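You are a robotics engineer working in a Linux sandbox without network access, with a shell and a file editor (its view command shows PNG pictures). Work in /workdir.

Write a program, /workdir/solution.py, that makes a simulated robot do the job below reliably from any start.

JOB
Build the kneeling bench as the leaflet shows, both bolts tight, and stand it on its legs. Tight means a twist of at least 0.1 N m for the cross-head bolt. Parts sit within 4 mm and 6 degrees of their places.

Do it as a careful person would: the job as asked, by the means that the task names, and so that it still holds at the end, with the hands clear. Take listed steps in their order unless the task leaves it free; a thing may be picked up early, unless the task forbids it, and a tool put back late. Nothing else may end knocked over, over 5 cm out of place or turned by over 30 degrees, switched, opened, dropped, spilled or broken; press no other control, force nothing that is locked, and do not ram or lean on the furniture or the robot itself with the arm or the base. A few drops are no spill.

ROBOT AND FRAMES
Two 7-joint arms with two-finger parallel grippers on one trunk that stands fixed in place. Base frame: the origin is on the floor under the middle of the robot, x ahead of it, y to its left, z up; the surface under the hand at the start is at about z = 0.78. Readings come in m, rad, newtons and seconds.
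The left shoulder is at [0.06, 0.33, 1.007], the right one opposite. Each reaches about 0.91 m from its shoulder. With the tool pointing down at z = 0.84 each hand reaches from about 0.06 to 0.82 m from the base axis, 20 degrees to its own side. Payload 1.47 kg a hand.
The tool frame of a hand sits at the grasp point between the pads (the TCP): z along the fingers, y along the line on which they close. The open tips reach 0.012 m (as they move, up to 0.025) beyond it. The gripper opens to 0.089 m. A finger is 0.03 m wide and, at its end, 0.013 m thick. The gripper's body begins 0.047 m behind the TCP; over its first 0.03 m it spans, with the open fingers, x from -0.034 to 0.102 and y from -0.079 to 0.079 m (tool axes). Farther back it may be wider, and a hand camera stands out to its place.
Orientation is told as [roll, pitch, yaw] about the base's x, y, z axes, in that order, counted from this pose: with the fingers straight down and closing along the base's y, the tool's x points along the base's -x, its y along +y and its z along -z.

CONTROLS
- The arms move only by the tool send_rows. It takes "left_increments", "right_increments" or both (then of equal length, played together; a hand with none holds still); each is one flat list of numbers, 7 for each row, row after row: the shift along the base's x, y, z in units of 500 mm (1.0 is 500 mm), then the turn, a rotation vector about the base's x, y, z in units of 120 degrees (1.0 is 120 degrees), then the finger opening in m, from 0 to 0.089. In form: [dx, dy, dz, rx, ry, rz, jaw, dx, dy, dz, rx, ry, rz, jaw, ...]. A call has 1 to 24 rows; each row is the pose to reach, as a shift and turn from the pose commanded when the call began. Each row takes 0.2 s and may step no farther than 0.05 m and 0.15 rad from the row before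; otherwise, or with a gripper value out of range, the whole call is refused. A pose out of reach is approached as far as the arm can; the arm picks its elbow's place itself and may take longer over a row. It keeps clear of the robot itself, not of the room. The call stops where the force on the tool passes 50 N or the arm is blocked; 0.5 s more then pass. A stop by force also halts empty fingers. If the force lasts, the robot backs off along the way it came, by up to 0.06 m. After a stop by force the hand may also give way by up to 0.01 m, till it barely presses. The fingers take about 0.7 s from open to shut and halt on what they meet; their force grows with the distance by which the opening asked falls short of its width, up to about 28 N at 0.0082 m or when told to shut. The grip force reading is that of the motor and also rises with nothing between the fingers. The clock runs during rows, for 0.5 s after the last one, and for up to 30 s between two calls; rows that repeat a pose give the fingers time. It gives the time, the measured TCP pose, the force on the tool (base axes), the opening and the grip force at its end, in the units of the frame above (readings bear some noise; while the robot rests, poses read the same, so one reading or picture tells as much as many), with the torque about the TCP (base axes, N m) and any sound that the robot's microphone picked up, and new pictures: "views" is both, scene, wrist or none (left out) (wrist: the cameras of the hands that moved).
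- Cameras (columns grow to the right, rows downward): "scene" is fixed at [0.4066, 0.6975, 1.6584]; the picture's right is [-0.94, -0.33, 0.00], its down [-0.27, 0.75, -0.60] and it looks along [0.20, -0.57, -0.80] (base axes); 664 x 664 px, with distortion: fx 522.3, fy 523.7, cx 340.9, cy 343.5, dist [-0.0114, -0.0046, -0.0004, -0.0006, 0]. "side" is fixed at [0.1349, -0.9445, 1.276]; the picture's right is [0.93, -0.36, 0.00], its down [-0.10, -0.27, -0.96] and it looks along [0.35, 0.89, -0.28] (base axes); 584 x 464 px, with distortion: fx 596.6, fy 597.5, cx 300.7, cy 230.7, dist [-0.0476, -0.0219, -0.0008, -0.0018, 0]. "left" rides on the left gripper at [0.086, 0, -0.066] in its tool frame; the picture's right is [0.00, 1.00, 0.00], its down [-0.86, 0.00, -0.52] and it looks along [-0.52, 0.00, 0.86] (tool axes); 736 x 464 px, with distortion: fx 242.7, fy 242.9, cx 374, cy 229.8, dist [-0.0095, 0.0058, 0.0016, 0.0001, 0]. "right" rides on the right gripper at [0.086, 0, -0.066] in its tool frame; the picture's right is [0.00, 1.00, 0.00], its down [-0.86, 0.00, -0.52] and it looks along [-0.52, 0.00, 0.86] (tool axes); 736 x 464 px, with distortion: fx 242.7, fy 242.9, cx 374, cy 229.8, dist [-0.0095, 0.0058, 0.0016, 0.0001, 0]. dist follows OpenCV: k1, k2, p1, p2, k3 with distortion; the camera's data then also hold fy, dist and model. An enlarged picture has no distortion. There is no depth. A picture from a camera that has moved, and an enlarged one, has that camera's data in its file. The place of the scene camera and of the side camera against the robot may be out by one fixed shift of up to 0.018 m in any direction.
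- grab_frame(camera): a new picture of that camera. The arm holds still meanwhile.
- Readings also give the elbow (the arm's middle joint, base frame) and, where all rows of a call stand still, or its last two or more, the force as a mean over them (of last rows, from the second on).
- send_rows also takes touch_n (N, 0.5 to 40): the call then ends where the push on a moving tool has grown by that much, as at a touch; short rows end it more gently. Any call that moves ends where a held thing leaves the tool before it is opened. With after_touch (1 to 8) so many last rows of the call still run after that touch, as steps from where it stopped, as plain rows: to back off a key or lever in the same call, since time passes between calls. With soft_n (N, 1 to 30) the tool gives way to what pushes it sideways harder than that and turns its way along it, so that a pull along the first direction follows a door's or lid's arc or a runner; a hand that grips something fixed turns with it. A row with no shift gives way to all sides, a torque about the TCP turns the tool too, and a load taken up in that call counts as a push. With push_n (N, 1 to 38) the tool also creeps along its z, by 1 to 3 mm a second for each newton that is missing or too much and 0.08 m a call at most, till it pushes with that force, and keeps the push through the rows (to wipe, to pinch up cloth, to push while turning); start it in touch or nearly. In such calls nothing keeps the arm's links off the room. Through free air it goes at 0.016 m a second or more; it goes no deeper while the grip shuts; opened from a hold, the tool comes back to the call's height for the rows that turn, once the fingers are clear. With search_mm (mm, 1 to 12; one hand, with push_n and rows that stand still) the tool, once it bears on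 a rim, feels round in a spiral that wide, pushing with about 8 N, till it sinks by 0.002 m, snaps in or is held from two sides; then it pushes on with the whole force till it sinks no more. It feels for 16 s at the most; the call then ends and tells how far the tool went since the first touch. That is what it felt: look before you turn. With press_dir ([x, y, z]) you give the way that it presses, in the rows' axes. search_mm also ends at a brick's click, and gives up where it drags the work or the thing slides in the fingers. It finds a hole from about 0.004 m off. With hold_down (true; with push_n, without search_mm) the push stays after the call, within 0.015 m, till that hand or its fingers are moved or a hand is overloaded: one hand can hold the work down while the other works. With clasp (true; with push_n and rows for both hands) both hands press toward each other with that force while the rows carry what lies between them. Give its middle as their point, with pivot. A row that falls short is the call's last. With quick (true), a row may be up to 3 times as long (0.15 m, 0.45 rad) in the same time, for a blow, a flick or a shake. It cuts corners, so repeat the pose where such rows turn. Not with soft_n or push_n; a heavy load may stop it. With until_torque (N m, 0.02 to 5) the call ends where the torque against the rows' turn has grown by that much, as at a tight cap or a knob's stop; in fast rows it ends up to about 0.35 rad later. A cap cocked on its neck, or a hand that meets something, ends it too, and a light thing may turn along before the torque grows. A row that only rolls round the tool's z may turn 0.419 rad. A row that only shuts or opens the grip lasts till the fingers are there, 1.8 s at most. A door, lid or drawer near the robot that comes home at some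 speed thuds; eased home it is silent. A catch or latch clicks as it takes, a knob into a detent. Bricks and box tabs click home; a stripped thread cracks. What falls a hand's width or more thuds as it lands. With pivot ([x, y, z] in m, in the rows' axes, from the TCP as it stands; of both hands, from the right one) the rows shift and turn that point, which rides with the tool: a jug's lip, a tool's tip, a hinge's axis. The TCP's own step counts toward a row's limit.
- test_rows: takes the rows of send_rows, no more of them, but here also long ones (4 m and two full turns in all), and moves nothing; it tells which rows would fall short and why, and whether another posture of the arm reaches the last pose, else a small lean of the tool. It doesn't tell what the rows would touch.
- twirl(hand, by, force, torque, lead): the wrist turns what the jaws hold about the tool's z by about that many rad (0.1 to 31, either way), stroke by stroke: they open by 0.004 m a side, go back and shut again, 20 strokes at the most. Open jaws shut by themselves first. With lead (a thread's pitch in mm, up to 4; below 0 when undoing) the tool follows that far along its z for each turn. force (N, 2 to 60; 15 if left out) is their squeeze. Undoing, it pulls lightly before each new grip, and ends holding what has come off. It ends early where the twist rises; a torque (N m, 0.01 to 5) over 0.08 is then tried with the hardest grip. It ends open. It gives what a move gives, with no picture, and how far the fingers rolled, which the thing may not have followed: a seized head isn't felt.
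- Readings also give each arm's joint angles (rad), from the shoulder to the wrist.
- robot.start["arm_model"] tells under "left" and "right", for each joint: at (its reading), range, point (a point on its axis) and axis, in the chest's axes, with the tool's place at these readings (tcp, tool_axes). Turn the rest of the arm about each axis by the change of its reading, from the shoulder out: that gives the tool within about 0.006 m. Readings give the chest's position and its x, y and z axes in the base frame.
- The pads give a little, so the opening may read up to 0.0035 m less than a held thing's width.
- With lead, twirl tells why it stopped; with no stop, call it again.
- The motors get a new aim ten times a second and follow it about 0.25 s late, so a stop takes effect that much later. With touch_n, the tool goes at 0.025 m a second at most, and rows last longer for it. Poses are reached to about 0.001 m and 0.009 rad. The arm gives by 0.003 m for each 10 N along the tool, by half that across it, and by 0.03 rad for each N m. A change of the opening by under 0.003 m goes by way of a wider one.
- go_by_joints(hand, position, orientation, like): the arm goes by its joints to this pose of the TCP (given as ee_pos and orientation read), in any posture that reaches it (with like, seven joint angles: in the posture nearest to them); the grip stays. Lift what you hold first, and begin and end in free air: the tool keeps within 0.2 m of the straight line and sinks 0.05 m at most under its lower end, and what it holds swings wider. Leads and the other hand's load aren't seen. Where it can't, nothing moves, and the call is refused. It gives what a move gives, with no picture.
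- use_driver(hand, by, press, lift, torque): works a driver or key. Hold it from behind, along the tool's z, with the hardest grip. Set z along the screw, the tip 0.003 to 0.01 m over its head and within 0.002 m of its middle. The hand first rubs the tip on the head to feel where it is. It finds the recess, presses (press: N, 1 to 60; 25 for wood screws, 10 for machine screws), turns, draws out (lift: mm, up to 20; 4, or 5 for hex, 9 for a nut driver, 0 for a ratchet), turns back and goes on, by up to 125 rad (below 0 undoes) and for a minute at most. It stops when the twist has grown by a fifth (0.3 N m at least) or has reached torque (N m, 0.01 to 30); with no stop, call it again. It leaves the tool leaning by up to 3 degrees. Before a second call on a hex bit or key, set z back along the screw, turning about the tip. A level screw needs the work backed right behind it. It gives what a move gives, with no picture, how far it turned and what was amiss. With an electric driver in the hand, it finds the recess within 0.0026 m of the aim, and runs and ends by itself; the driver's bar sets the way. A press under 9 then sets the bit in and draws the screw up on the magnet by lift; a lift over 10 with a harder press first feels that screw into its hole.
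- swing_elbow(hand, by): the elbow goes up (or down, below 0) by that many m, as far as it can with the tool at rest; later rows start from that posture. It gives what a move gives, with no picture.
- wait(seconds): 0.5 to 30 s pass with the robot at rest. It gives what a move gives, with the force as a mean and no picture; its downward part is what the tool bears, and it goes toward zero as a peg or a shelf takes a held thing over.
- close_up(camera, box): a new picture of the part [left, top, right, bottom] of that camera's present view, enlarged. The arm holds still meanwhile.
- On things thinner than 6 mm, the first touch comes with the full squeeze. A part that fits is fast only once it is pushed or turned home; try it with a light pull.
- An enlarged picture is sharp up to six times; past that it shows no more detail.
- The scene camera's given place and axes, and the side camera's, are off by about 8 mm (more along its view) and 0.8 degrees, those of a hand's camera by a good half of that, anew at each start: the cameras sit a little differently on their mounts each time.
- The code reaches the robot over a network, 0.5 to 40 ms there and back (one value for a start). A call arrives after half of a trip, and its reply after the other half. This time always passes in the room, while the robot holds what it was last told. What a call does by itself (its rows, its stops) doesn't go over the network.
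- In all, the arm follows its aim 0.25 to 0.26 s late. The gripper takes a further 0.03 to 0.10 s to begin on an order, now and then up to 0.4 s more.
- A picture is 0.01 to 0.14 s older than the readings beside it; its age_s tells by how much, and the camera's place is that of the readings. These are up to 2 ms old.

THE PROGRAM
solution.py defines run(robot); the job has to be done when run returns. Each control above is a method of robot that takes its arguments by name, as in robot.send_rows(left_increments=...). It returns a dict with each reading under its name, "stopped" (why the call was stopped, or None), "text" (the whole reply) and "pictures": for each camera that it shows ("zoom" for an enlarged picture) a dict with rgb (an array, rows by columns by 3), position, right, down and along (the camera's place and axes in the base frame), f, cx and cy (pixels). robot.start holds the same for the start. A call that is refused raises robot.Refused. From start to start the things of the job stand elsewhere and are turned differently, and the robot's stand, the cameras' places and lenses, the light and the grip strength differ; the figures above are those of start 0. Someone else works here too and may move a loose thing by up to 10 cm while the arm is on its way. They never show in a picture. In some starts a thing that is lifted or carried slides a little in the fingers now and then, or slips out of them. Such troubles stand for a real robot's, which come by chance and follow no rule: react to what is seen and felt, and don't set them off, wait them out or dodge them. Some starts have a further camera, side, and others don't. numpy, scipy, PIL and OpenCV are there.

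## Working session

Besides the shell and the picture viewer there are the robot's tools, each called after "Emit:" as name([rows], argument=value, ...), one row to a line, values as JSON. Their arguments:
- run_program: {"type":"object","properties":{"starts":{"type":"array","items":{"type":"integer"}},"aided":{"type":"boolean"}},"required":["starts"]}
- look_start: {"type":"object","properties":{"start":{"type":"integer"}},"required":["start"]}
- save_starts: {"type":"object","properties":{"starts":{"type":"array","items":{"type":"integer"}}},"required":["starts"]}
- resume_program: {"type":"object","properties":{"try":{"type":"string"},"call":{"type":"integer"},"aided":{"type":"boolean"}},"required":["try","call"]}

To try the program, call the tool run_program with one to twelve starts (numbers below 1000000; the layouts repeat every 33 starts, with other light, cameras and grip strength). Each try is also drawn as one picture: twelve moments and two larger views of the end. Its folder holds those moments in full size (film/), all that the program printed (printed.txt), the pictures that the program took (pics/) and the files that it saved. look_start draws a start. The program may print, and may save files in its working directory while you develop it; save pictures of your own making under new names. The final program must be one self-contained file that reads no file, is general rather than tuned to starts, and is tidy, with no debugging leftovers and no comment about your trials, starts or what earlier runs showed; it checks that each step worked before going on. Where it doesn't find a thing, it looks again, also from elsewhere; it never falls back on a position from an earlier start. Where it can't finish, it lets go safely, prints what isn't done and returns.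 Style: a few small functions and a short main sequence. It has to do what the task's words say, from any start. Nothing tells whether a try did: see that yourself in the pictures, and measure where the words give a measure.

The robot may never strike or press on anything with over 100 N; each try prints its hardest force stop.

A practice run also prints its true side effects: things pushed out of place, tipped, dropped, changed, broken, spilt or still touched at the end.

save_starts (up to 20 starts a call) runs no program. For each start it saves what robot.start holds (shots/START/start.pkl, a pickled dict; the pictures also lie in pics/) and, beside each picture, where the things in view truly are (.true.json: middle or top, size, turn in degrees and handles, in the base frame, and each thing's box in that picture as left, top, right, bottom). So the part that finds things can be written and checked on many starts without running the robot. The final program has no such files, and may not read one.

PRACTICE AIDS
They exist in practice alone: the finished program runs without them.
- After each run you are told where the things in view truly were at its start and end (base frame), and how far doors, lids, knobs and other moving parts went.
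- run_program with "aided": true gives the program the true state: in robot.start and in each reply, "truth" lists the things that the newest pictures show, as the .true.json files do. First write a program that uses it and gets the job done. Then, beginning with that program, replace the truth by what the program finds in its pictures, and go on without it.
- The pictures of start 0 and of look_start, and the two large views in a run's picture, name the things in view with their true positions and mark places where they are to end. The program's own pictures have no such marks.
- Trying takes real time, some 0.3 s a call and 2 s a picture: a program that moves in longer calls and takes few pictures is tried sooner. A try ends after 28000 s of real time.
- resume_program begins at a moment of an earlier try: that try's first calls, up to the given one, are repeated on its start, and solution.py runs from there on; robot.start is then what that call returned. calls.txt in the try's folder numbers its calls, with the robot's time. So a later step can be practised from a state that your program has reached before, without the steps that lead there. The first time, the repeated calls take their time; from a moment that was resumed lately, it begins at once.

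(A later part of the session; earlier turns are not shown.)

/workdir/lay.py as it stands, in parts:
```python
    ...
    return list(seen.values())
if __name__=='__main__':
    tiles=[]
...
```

View /workdir/pics/m.png

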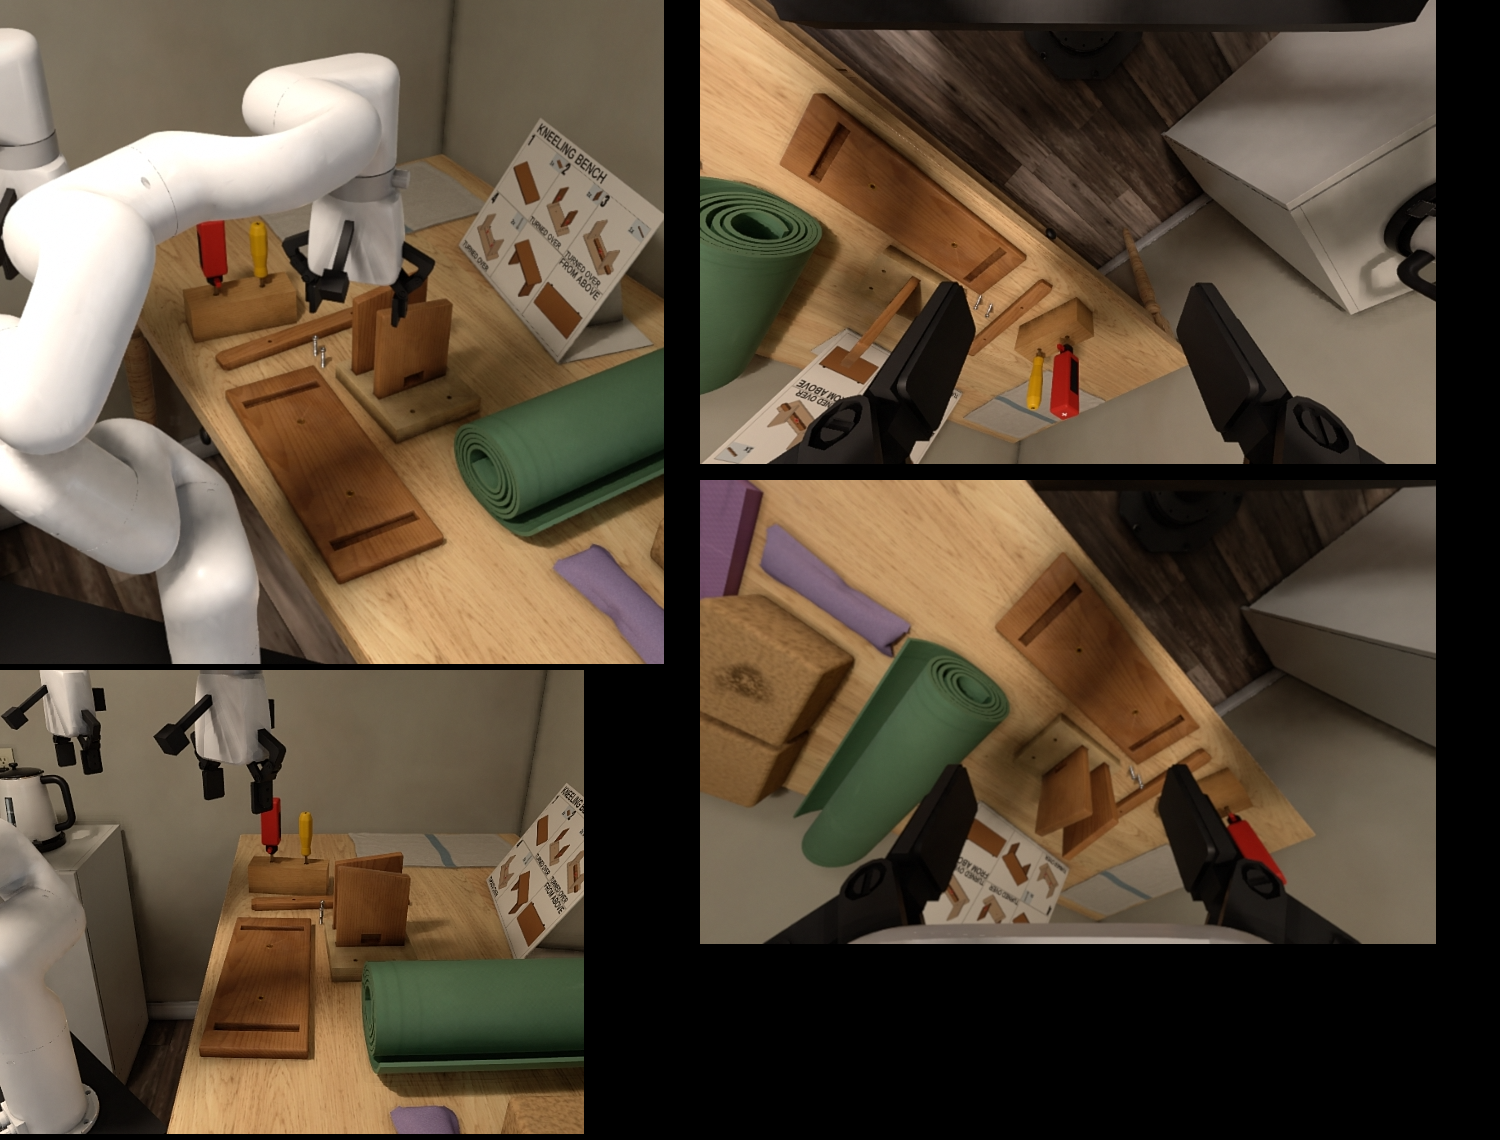

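View /workdir/pics/m12.png

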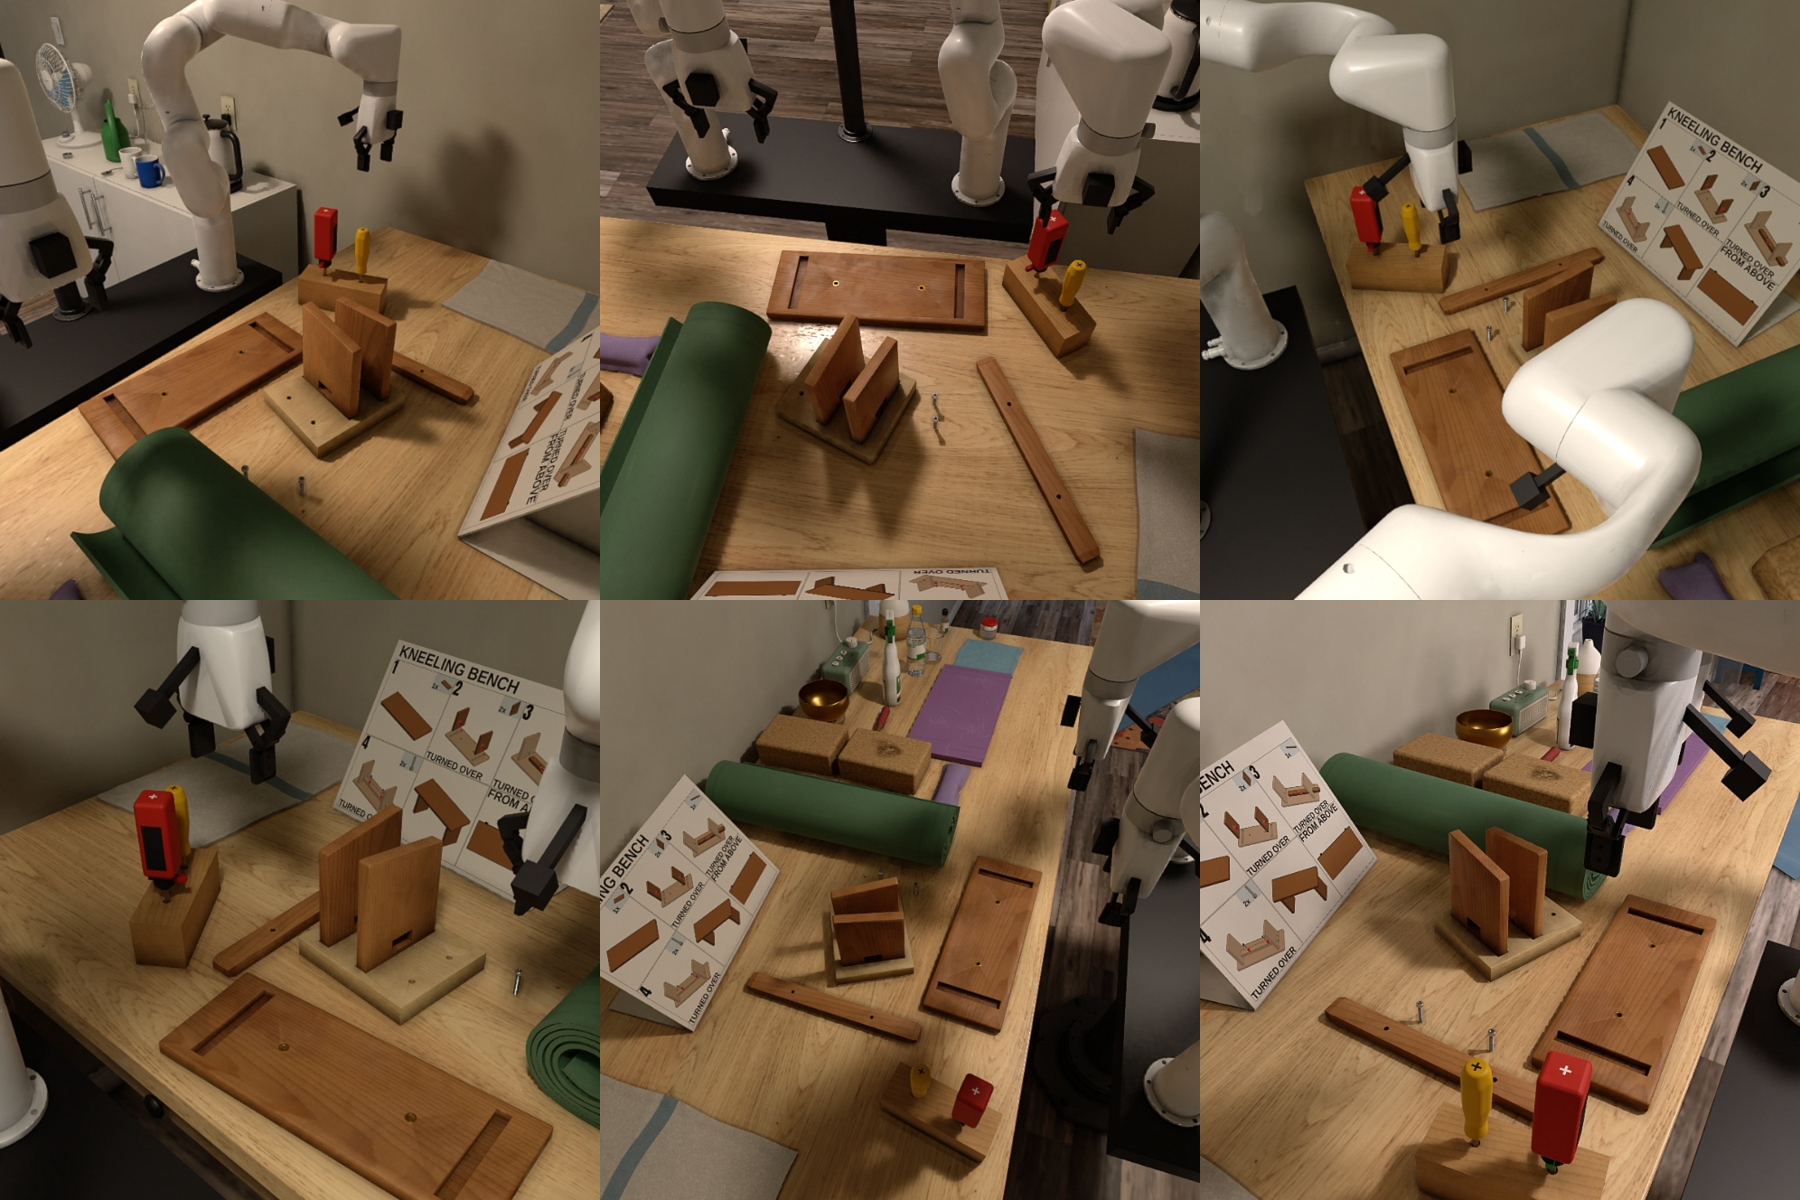

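```bash
cd /workdir; cat > lib.py <<'EOF'
import numpy as np, time, pickle
from scipy.spatial.transform import Rotation as Rot
R0=np.diag([-1.,1,-1])
def rotz(a): return Rot.from_rotvec([0,0,a]).as_matrix()
def rv(v): return Rot.from_rotvec(v).as_matrix()
def down(yaw): return rotz(yaw)@R0
class B:
    def __init__(s,robot):
        s.r=robot; s.last=robot.start; s.jaw={h:s.last[h+'_opening'] for h in('left','right')}; s.shots=[]
    def call(s,name,**k):
        t=time.time(); r=getattr(s.r,name)(**k)
        if 'left_ee_pos' in r: s.last=r
        s.dt=time.time()-t
        return r
    def pose(s,h):
        return np.array(s.last[h+'_ee_pos']), Rot.from_euler('xyz',s.last[h+'_orientation']).as_matrix()@R0
    def show(s,h,tag=''):
        L=s.last
        print(tag,h,'t',L['time_s'],L[h+'_ee_pos'],L[h+'_orientation'],'F',L[h+'_force'],'M',L[h+'_moment'],'jaw',L[h+'_opening'],L[h+'_grip_force'],'q',L[h+'_joint angles'],'stop',L['stopped'],'dt %.1f'%s.dt)
    def rel(s,h,d=(0,0,0),w=(0,0,0),jaw=None,step=.04,astep=.14,hold=0,**k):
        if jaw is not None: s.jaw[h]=jaw
        d=np.array(d,float); w=np.array(w,float)
        n=max(1,int(np.ceil(max(np.linalg.norm(d)/step,np.linalg.norm(w)/astep))))
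        done=0
        while done<n:
            m=min(24-hold,n-done)
            rows=[[*(d*i/n/.5),*(w*i/n/np.radians(120)),min(.089,s.jaw[h])] for i in range(1,m+1)]
            rows+=[rows[-1]]*hold
            r=s.call('send_rows',**{h+'_increments':[float(x) for q in rows for x in q]},**k)
            done+=m
            if r['stopped']: break
        return r
    def go(s,h,p,R=None,w=None,**k):
        p0,Q=s.pose(h)
        if w is None: w=np.zeros(3) if R is None else Rot.from_matrix(R@Q.T).as_rotvec()
        return s.rel(h,np.array(p)-p0,w,**k)
    def shot(s,h,box=None):
        r=s.r.grab_frame(camera=h) if box is None else s.r.close_up(camera=h,box=box)
        pic=list(r['pictures'].values())[0]
        s.shots.append((h,s.pose(h),pic)); return pic
    def zoom(s,h,X,half=62):
        p,R=s.pose(h); c=p+R@[.086,0,-.066]
        v=R.T@(np.array(X)-c); u=np.array([v[1],v@[-.856,0,-.517]])/(v@[-.517,0,.856])*243+[374,230]
        hv=half*464/736
        u=np.clip(u,[half,hv],[736-half,464-hv])
        return s.shot(h,[int(u[0]-half),int(u[1]-hv),int(u[0]+half),int(u[1]+hv)])
EOF
cat > solution.py <<'EOF'
import os,sys,time,traceback
def run(robot):
    print(os.getcwd(), os.listdir('.'), os.cpu_count())
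    try:
        sys.path.insert(0,'/workdir'); import lib; print('lib ok')
    except Exception: traceback.print_exc(); print('no lib')
    import numpy as np
    t=time.time(); a=np.random.rand(1000,1000); a@a; print('mm',time.time()-t)
    t=time.time()
    r=robot.send_rows(left_increments=[0,0,0.05,0,0,0.05,0.05]); print(time.time()-t, r['text'], list(r))
    r=robot.test_rows(left_increments=[0,0,0,0,0,-1,0.05, 1,0,0,0,0,-1,0.05]); print(time.time()-t, r)
    r=robot.test_rows(left_increments=[0,0,0,0,0,1,0.05]); print(time.time()-t, r)
    r=robot.grab_frame(camera='left'); print(time.time()-t, r['text'], list(r), {k:v for k,v in r['pictures']['left'].items() if k!='rgb'})
    r=robot.close_up(camera='left',box=[100,100,200,200]); print(time.time()-t, r['text'], list(r), {k:(v if k!='rgb' else v.shape) for k,v in r['pictures']['zoom'].items()})
    r=robot.wait(seconds=0.5); print(time.time()-t, r['text'], list(r))
    open('x.txt','w').write('hi')
EOF
```

```text
(no output)
```

Emit:
run_program(starts=[0])

```text
start 0: the program ran to its end; ended at 3 s after 6 calls; force stops 0; side effects: none; picture: runs/003_start0/film.png
truly, at the start (base frame, m): bench seat middle [0.449, 0.1, 0.79], turned -91.0 degrees; bench leg middle [0.668, 0.158, 0.881], turned -73.0 degrees; bench leg middle [0.689, 0.091, 0.881], turned 107.0 degrees; locking bar middle [0.622, 0.421, 0.789], turned -1.0 degrees; cross-head bolt middle [0.708, 0.304, 0.799], turned -24.0 degrees; cross-head bolt middle [0.628, 0.343, 0.799], turned -42.0 degrees; electric cross screwdriver middle [0.438, 0.501, 0.939], turned 11.0 degrees; way bar (green end pushed in: it drives in; red: o middle [0.439, 0.497, 0.888], slid to 0.005 (shut -0.005, open 0.005); cross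 screwdriver middle [0.52, 0.518, 0.881], turned 11.0 degrees; electric cross screwdriver shaft middle [0.438, 0.502, 0.835], turned to 0.0 degrees (shut 0.0, open 360.0); tool block middle [0.48, 0.51, 0.815], turned 11.0 degrees; leg holder middle [0.686, 0.101, 0.795], turned -73.0 degrees
truly, at the end (base frame, m): bench seat middle [0.449, 0.1, 0.79], turned -91.0 degrees; bench leg middle [0.668, 0.158, 0.881], turned -73.0 degrees; bench leg middle [0.689, 0.091, 0.881], turned 107.0 degrees; locking bar middle [0.622, 0.421, 0.789], turned -1.0 degrees; cross-head bolt middle [0.708, 0.304, 0.799], turned -24.0 degrees; cross-head bolt middle [0.628, 0.343, 0.799], turned -42.0 degrees; electric cross screwdriver middle [0.438, 0.501, 0.939], turned 11.0 degrees; way bar (green end pushed in: it drives in; red: o middle [0.439, 0.497, 0.888], slid to 0.005 (shut -0.005, open 0.005); cross screwdriver middle [0.52, 0.518, 0.881], turned 11.0 degrees; electric cross screwdriver shaft middle [0.438, 0.502, 0.835], turned to 0.0 degrees (shut 0.0, open 360.0); tool block middle [0.48, 0.51, 0.815], turned 11.0 degrees
truly, parts that move: way bar (green end pushed in: it drives in; red: o slides from -5 (shut) to 5 (open) mm: 5 at the start, 5 to 5 on the way, 5 at the end; electric cross screwdriver shaft turns from 0 (shut) to 360 (open) degrees: 0 at the start, 0 to 0 on the way, 0 at the end
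 axes', 'pictures']
2.5335693359375 {'stopped': None, 'text': "left hand would fall short: row 1, 2 (row 1: the arm would meet the robot's body; short by 0.0 m and 0.401 rad; no clear posture reaches the last pose from here)", 'left hand would fall short': "row 1, 2 (row 1: the arm would meet the robot's body; short by 0.0 m and 0.401 rad; no clear posture reaches the last pose from here)", 'pictures': {}}
2.7427830696105957 {'stopped': None, 'text': 'every row is in reach', 'every row is in reach': '', 'pictures': {}}
4.41681981086731 taken ['stopped', 'text', 'taken', 'pictures'] {'position': array([0.2997, 0.246 , 1.178 ]), 'right': array([-0.1084,  0.9941, -0.0013]), 'down': array([0.8491, 0.0932, 0.5199]), 'along': array([ 0.517 ,  0.0553, -0.8542]), 'f': 242.7, 'cx': 374.0, 'cy': 229.8, 'fy': 242.9, 'dist': array([-0.0095,  0.0058,  0.0016,  0.0001,  0.    ]), 'model': 'radial', 'age_s': 0.051}
5.546497344970703 4.58 times; it has an f, cx and cy of its own ['stopped', 'text', '4.58 times; it has an f, cx and cy of its own', 'pictures'] {'position': array([0.2997, 0.246 , 1.178 ]), 'right': array([-0.1084,  0.9941, -0.0013]), 'down': array([0.8491, 0.0932, 0.5199]), 'along': array([ 0.517 ,  0.0553, -0.8543]), 'f': 1110.4, 'cx': 1396.5, 'cy': 598.4, 'age_s': 0.024, 'rgb': (461, 736, 3)}
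6.370376110076904 time_s: 3.3
left_ee_pos: [0.3855, 0.254, 1.1124]
left_orientation: [-0.002, -0.003, 0.108]
left_force: [0.3, -0.2, 0.2]
left_mean force: [-0.01, -0.32, -0.04]
left_moment: [0.0, 0.0, -0.02]
left_opening: 0.0501
left_grip_force: 0.1
left_joint angles: [1.421, -0.777, -0.735, 2.04, -0.497, 1.709, -2.262]
left_elbow: [0.0693, 0.5097, 1.2447]
right_ee_pos: [0.3816, -0.0879, 1.0964]
right_orientation: [0.0, 0.0, 0.0]
right_force: [-0.3, 0.0, 0.8]
right_mean force: [0.3, -0.04, 0.23]
right_moment: [0.01, -0.01, 0.0]
right_opening: 0.089
right_grip_force: 0.0
right_joint angles: [0.815, -0.255, -0.143, 1.934, -0.037, 1.461, -2.463]
right_elbow: [0.0519, -0.3532, 1.3051]
chest position: [-0.0001, -0.0001, 1.0071]
chest axes: [[1.0, 0.0, 0.0], [0.0, 1.0, 0.0], [0.0, 0.0, 1.0]] ['stopped', 'text', 'time_s', 'left_ee_pos', 'left_orientation', 'left_force', 'left_mean force', 'left_moment', 'left_opening', 'left_grip_force', 'left_joint angles', 'left_elbow', 'right_ee_pos', 'right_orientation', 'right_force', 'right_mean force', 'right_moment', 'right_opening', 'right_grip_force', 'right_joint angles', 'right_elbow', 'chest position', 'chest axes', 'pictures']
```

```bash
cd /workdir; ls runs/*; cat runs/$(ls runs | tail -1)/printed.txt | cut -c1-900
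```

```text
runs/002_start0:
calls.txt
film
film.png
pics
printed.txt
solution.py

runs/003_start0:
calls.txt
film
film.png
pics
printed.txt
solution.py
x.txt
/workdir/runs/003_start0 ['.link', 'solution.py', 'printed.txt', 'pics'] 2
lib ok
mm 0.1289527416229248
1.8190646171569824 time_s: 2.1
left_ee_pos: [0.3854, 0.254, 1.1124]
left_orientation: [0.0, -0.003, 0.108]
left_force: [1.4, -0.4, -0.4]
left_moment: [-0.02, 0.03, 0.02]
left_opening: 0.0501
left_grip_force: 0.1
left_joint angles: [1.421, -0.777, -0.735, 2.04, -0.497, 1.709, -2.262]
left_elbow: [0.0693, 0.5097, 1.2447]
right_ee_pos: [0.3816, -0.0879, 1.0964]
right_orientation: [0.0, 0.0, 0.0]
right_force: [-0.3, 0.8, 1.4]
right_moment: [0.01, 0.0, 0.04]
right_opening: 0.089
right_grip_force: 0.0
right_joint angles: [0.815, -0.255, -0.143, 1.934, -0.037, 1.461, -2.463]
right_elbow: [0.0519, -0.3532, 1.3051]
left joints allow a turn about the tool's z of: [1.571, -5.934]
chest position: [-0.0001, -0.0001, 1.0071]
chest axes: [[1.0, 0.0, 0.0], [0.0, 1.0, 0.0], [0.0, 0.0, 1.0]] ['stopped', 'text', 'time_s', 'left_ee_pos', 'left_orientation', 'left_force', 'left_moment', 'left_opening', 'left_grip_force', 'left_joint angles', 'left_elbow', 'right_ee_pos', 'right_orientation', 'right_force', 'right_moment', 'right_opening', 'right_grip_force', 'right_joint angles', 'right_elbow', "left joints allow a turn about the tool's z of", 'chest position', 'chest axes', 'pictures']
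2.5335693359375 {'stopped': None, 'text': "left hand would fall short: row 1, 2 (row 1: the arm would meet the robot's body; short by 0.0 m and 0.401 rad; no clear posture reaches the last pose from here)", 'left hand would fall short': "row 1, 2 (row 1: the arm would meet the robot's body; short by 0.0 m and 0.401 rad; no clear posture reaches the last pose from here)", 'pictures': {}}
2.7427830696105957 {'stopped': None, 'text': 'every row is in reach', 'every row is in reach': '', 'pictures': {}}
4.41681981086731 taken ['stopped', 'text', 'taken', 'pictures'] {'position': array([0.2997, 0.246 , 1.178 ]), 'right': array([-0.1084,  0.9941, -0.0013]), 'down': array([0.8491, 0.0932, 0.5199]), 'along': array([ 0.517 ,  0.0553, -0.8542]), 'f': 242.7, 'cx': 374.0, 'cy': 229.8, 'fy': 242.9, 'dist': array([-0.0095,  0.0058,  0.0016,  0.0001,  0.    ]), 'model': 'radial', 'age_s': 0.051}
5.546497344970703 4.58 times; it has an f, cx and cy of its own ['stopped', 'text', '4.58 times; it has an f, cx and cy of its own', 'pictures'] {'position': array([0.2997, 0.246 , 1.178 ]), 'right': array([-0.1084,  0.9941, -0.0013]), 'down': array([0.8491, 0.0932, 0.5199]), 'along': array([ 0.517 ,  0.0553, -0.8543]), 'f': 1110.4, 'cx': 1396.5, 'cy': 598.4, 'age_s': 0.024, 'rgb': (461, 736, 3)}
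6.370376110076904 time_s: 3.3
left_ee_pos: [0.3855, 0.254, 1.1124]
left_orientation: [-0.002, -0.003, 0.108]
left_force: [0.3, -0.2, 0.2]
left_mean force: [-0.01, -0.32, -0.04]
left_moment: [0.0, 0.0, -0.02]
left_opening: 0.0501
left_grip_force: 0.1
left_joint angles: [1.421, -0.777, -0.735, 2.04, -0.497, 1.709, -2.262]
left_elbow: [0.0693, 0.5097, 1.2447]
right_ee_pos: [0.3816, -0.0879, 1.0964]
right_orientation: [0.0, 0.0, 0.0]
right_force: [-0.3, 0.0, 0.8]
right_mean force: [0.3, -0.04, 0.23]
right_moment: [0.01, -0.01, 0.0]
right_opening: 0.089
right_grip_force: 0.0
right_joint angles: [0.815, -0.255, -0.143, 1.934, -0.037, 1.461, -2.463]
right_elbow: [0.0519, -0.3532, 1.3051]
chest position: [-0.0001, -0.0001, 1.0071]
chest axes: [[1.0, 0.0, 0.0], [0.0, 1.0, 0.0], [0.0, 0.0, 1.0]] ['stopped', 'text', 'time_s', 'left_ee_pos', 'left_orientation', 'left_force', 'left_mean force', 'left_moment', 'left_opening', 'left_grip_force', 'left_joint angles', 'left_elbow', 'right_ee_pos', 'right_orientation', 'right_force', 'right_mean force', 'right_moment', 'right_opening', 'right_grip_force', 'right_joint angles', 'right_elbow', 'chest position', 'chest axes', 'pictures']
```

```bash
cd /workdir; cat > solution.py <<'EOF'
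import sys; sys.path.insert(0,'/workdir')
from lib import *
def run(robot):
    b=B(robot); h='left'
    b.go('right',[.35,-.5,1.1]); b.show('right')
    yaw=0
    def view(X,y,z=1.03,full=True,zooms=()):
        nonlocal yaw
        R=down(np.radians(y))
        # put X on the ray a little above the picture's middle
        v=R@np.array([-.2,0,1.]); c=np.array(X)-v*(z+.066-X[2]); p=c-R@[.086,0,-.066]
        b.go(h,p,w=[0,0,np.radians(y-yaw)]); yaw=y
        b.show(h,f'view {y} {np.round(p,4)}')
        if full: b.shot(h)
        for Z in zooms: b.zoom(h,*Z)
    H1=[.450,.19,.8]; H2=[.447,.01,.8]; S1=[.452,.26,.8]; S2=[.446,-.06,.8]
    for y in (0,90,180,270):
        view([.45,.15,.8],y,1.08,zooms=[(H1,),(H2,),(S1,80),(S2,80)])
    for y in (270,180,90):
        view([.63,.38,.8],y,1.08,zooms=[([.53,.423,.8],),([.712,.42,.8],),([.44,.424,.8],),([.8,.42,.8],),([.628,.343,.8],)])
    for y in (90,180,270):
        view([.668,.158,.9],y,1.08,zooms=[([.668,.158,.96],120),([.668,.167,.81],80)])
    view([.45,.2,.8],270,.92,zooms=[(H1,),(S1,160)])
    view([.45,.2,.8],180,.92,zooms=[(H1,),(S1,160)])
    pickle.dump(b.shots,open('shots.pkl','wb'))
EOF
```

```text
(no output)
```

Emit:
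run_program(starts=[0], aided=true)

```text
start 0: the program ran to its end; ended at 38 s after 66 calls; force stops 0; side effects: none; picture: runs/004_start0/film.png
truly, at the start (base frame, m): bench seat middle [0.449, 0.1, 0.79], turned -91.0 degrees; bench leg middle [0.668, 0.158, 0.881], turned -73.0 degrees; bench leg middle [0.689, 0.091, 0.881], turned 107.0 degrees; locking bar middle [0.622, 0.421, 0.789], turned -1.0 degrees; cross-head bolt middle [0.708, 0.304, 0.799], turned -24.0 degrees; cross-head bolt middle [0.628, 0.343, 0.799], turned -42.0 degrees; electric cross screwdriver middle [0.438, 0.501, 0.939], turned 11.0 degrees; way bar (green end pushed in: it drives in; red: o middle [0.439, 0.497, 0.888], slid to 0.005 (shut -0.005, open 0.005); cross screwdriver middle [0.52, 0.518, 0.881], turned 11.0 degrees; electric cross screwdriver shaft middle [0.438, 0.502, 0.835], turned to 0.0 degrees (shut 0.0, open 360.0); tool block middle [0.48, 0.51, 0.815], turned 11.0 degrees; leg holder middle [0.686, 0.101, 0.795], turned -73.0 degrees
truly, at the end (base frame, m): bench seat middle [0.449, 0.1, 0.79], turned -91.0 degrees; bench leg middle [0.668, 0.158, 0.881], turned -73.0 degrees; bench leg middle [0.689, 0.091, 0.881], turned 107.0 degrees; locking bar middle [0.622, 0.421, 0.789], turned -1.0 degrees; cross-head bolt middle [0.708, 0.304, 0.799], turned -24.0 degrees; cross-head bolt middle [0.628, 0.343, 0.799], turned -42.0 degrees; way bar (green end pushed in: it drives in; red: o middle [0.439, 0.497, 0.888], slid to 0.005 (shut -0.005, open 0.005); electric cross screwdriver middle [0.438, 0.501, 0.939], turned 11.0 degrees; electric cross screwdriver shaft middle [0.438, 0.502, 0.835], turned to 0.0 degrees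 (shut 0.0, open 360.0); leg holder middle [0.686, 0.101, 0.795], turned -73.0 degrees; tool block middle [0.48, 0.51, 0.815], turned 11.0 degrees; cross screwdriver middle [0.52, 0.518, 0.881], turned 11.0 degrees; left prop table drawer middle [0.722, 0.338, 0.663], slid to 0.0 (shut 0.0, open 0.705)
truly, parts that move: way bar (green end pushed in: it drives in; red: o slides from -5 (shut) to 5 (open) mm: 5 at the start, 5 to 5 on the way, 5 at the end; electric cross screwdriver shaft turns from 0 (shut) to 360 (open) degrees: 0 at the start, 0 to 0 on the way, 0 at the end; left prop table drawer slides from 0 (shut) to 705 (open) mm: 0 at the start, 0 to 0 on the way, 0 at the end
, 0.01, -0.01] jaw 0.0888 0.0 q [1.822, -0.403, -1.161, 1.834, -0.372, 1.48, -2.414] stop None dt 1.8
view 90 [0.45   0.1668 1.08  ] left t 8.1 [0.4511, 0.1664, 1.0799] [0.002, 0.0, 1.574] F [-0.4, 0.2, -1.2] M [0.0, -0.02, 0.01] jaw 0.0888 0.1 q [1.426, -0.314, -0.874, 1.908, -0.241, 1.445, -0.96] stop None dt 3.1
view 180 [0.4332 0.15   1.08  ] left t 11.9 [0.4319, 0.1492, 1.0816] [0.0, 0.002, 3.14] F [0.1, -0.3, 0.6] M [0.02, -0.03, 0.0] jaw 0.0888 0.0 q [1.145, -0.274, -0.593, 1.943, -0.154, 1.429, 0.59] stop None dt 3.8
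view 270 [0.45   0.1332 1.08  ] left t 15.1 [0.4507, 0.1328, 1.0791] [0.0, 0.0, -1.569] F [0.0, -0.7, 0.2] M [0.01, -0.01, 0.0] jaw 0.0888 0.1 q [0.96, -0.157, -0.45, 1.871, -0.068, 1.414, 2.1] stop None dt 3.4
view 270 [0.63   0.3632 1.08  ] left t 17.4 [0.6263, 0.3643, 1.0812] [-0.002, -0.002, -1.573] F [-0.7, 0.1, -0.1] M [0.01, -0.02, -0.01] jaw 0.0888 0.1 q [0.497, 0.426, -0.777, 1.272, 0.295, 1.559, 1.333] stop None dt 2.3
view 180 [0.6132 0.38   1.08  ] left t 20.6 [0.6166, 0.3797, 1.0798] [-0.004, 0.0, 3.138] F [-0.8, -1.0, -0.1] M [0.03, -0.02, 0.01] jaw 0.0888 0.1 q [0.321, 0.332, -0.527, 1.339, 0.161, 1.513, -0.194] stop None dt 2.8
view 90 [0.63   0.3968 1.08  ] left t 23.8 [0.6303, 0.3976, 1.0793] [-0.002, -0.005, 1.569] F [-0.1, 0.1, 0.6] M [0.01, -0.01, 0.01] jaw 0.0888 0.0 q [0.134, 0.375, -0.342, 1.251, 0.119, 1.532, -1.761] stop None dt 2.7
view 90 [0.668  0.1948 1.08  ] left t 25.7 [0.6673, 0.1958, 1.0804] [-0.002, -0.007, 1.574] F [0.5, 0.4, -0.1] M [-0.07, 0.02, -0.02] jaw 0.0888 0.1 q [0.328, 0.632, -0.215, 0.841, 0.119, 1.679, -1.401] stop None dt 1.7
view 180 [0.6312 0.158  1.08  ] left t 28.9 [0.6317, 0.1556, 1.0789] [0.002, -0.003, -3.138] F [0.0, -0.6, -0.2] M [0.05, 0.01, 0.0] jaw 0.0888 0.0 q [0.588, 0.513, -0.469, 1.073, 0.225, 1.606, 0.183] stop None dt 4.0
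view 270 [0.668  0.1212 1.08  ] left t 32.0 [0.667, 0.1248, 1.0811] [0.005, -0.005, -1.562] F [1.0, 1.3, -0.5] M [-0.08, -0.02, 0.03] jaw 0.0888 0.0 q [0.414, 0.942, -0.553, 0.309, 0.476, 1.922, 1.824] stop None dt 3.2
view 270 [0.45   0.1512 0.92  ] left t 34.4 [0.4502, 0.1471, 0.9183] [0.003, -0.004, -1.568] F [0.7, 0.5, 1.3] M [-0.03, 0.02, -0.05] jaw 0.0888 0.0 q [1.215, -0.103, -0.761, 2.271, -0.086, 0.941, 2.079] stop None dt 2.5
view 180 [0.4012 0.2    0.92  ] left t 37.5 [0.4013, 0.2012, 0.9203] [-0.002, 0.0, -3.14] F [-0.2, -0.3, -0.1] M [0.02, 0.03, -0.02] jaw 0.0888 0.1 q [1.283, -0.459, -0.864, 2.468, -0.407, 1.025, 0.696] stop None dt 2.7
```

```bash
cd /workdir; cat > mont.py <<'EOF'
import sys,glob,cv2,numpy as np
def mont(files,out='/workdir/pics/m.png',cols=3,w=600):
    ims=[]
    for f in files:
        im=cv2.imread(f) if isinstance(f,str) else f
        s=min(w/im.shape[1], w*464/736/im.shape[0]) if im.shape[1]>1.3*im.shape[0] else w/im.shape[1]
        im=cv2.resize(im,None,fx=s,fy=s,interpolation=cv2.INTER_AREA)
        if isinstance(f,str): cv2.putText(im,f.split('/')[-1][:-4],(4,16),0,.5,(0,255,255),1)
        ims.append(im)
    H=max(i.shape[0] for i in ims); rows=-(-len(ims)//cols)
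    M=np.zeros((H*rows,w*cols,3),np.uint8)
    for k,i in enumerate(ims): M[k//cols*H:k//cols*H+i.shape[0],k%cols*w:k%cols*w+min(w,i.shape[1])]=i[:,:w]
    cv2.imwrite(out,M)
if __name__=='__main__':
    run=sorted(glob.glob(f'/workdir/runs/{sys.argv[1]}*'))[-1]
    fs=[sorted(glob.glob(f'{run}/pics/{int(n):03d}_*.png'))[0] for n in sys.argv[4:]]
    mont(fs,cols=int(sys.argv[2]),w=int(sys.argv[3]))
EOF
ls runs/004_start0/pics | grep png | tr '\n' ' '; python3 mont.py 004 3 600 1 2 4 6 7 9 11 12 14
```

```text
000_left.png 000_right.png 000_scene.png 000_side.png 003_left.png 004_zoom.png 005_zoom.png 007_zoom.png 008_zoom.png 010_left.png 011_zoom.png 012_zoom.png 013_zoom.png 014_zoom.png 017_left.png 018_zoom.png 019_zoom.png 020_zoom.png 021_zoom.png 023_left.png 024_zoom.png 025_zoom.png 026_zoom.png 027_zoom.png 030_left.png 031_zoom.png 032_zoom.png 033_zoom.png 034_zoom.png 035_zoom.png 037_left.png 038_zoom.png 039_zoom.png 040_zoom.png 041_zoom.png 042_zoom.png 045_left.png 046_zoom.png 047_zoom.png 048_zoom.png 049_zoom.png 050_zoom.png 052_left.png 053_zoom.png 054_zoom.png 057_left.png 058_zoom.png 059_zoom.png 061_left.png 062_zoom.png 063_zoom.png 066_left.png 067_zoom.png 068_zoom.png 070_left.png 071_zoom.png 072_zoom.png Traceback (most recent call last):
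  File "/workdir/mont.py", line 16, in <module>
    fs=[sorted(glob.glob(f'{run}/pics/{int(n):03d}_*.png'))[0] for n in sys.argv[4:]]
        ~~~~~~~~~~~~~~~~~~~~~~~~~~~~~~~~~~~~~~~~~~~~~~~~~~~^^^
IndexError: list index out of range
```

View /workdir/pics/m.png

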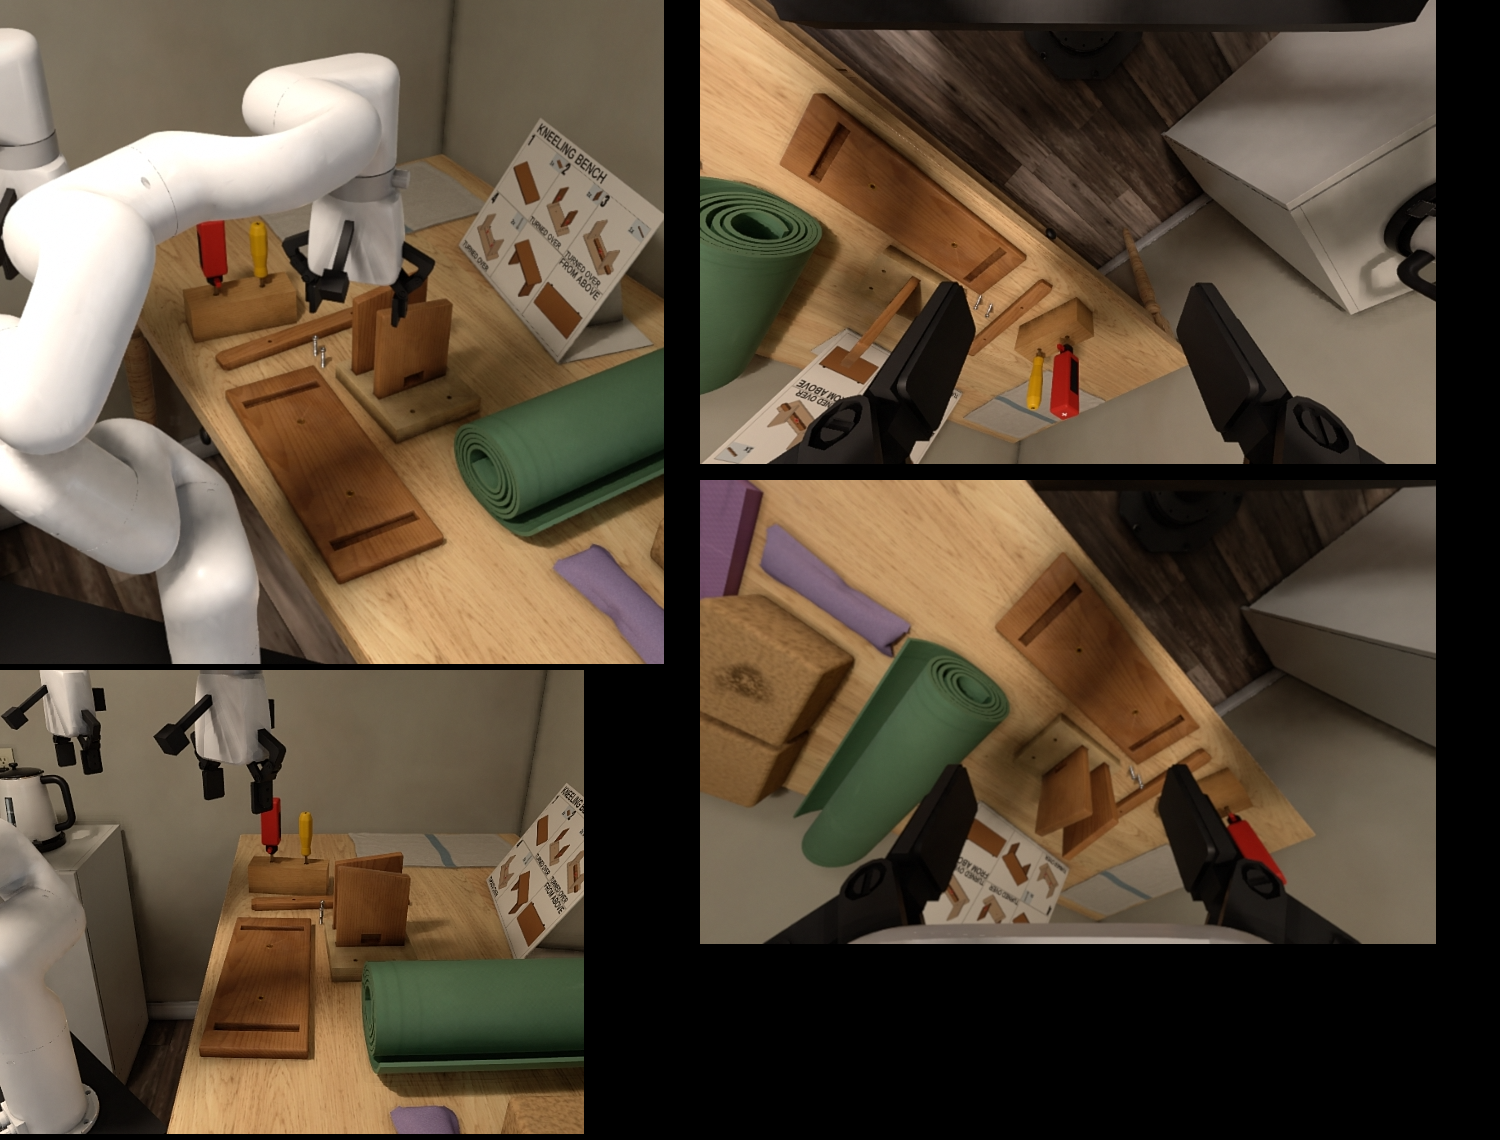

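```bash
cd /workdir; python3 mont.py 004 3 600 10 17 18 38 40 42 58 59 62 67 68 72
```

```text
(no output)
```

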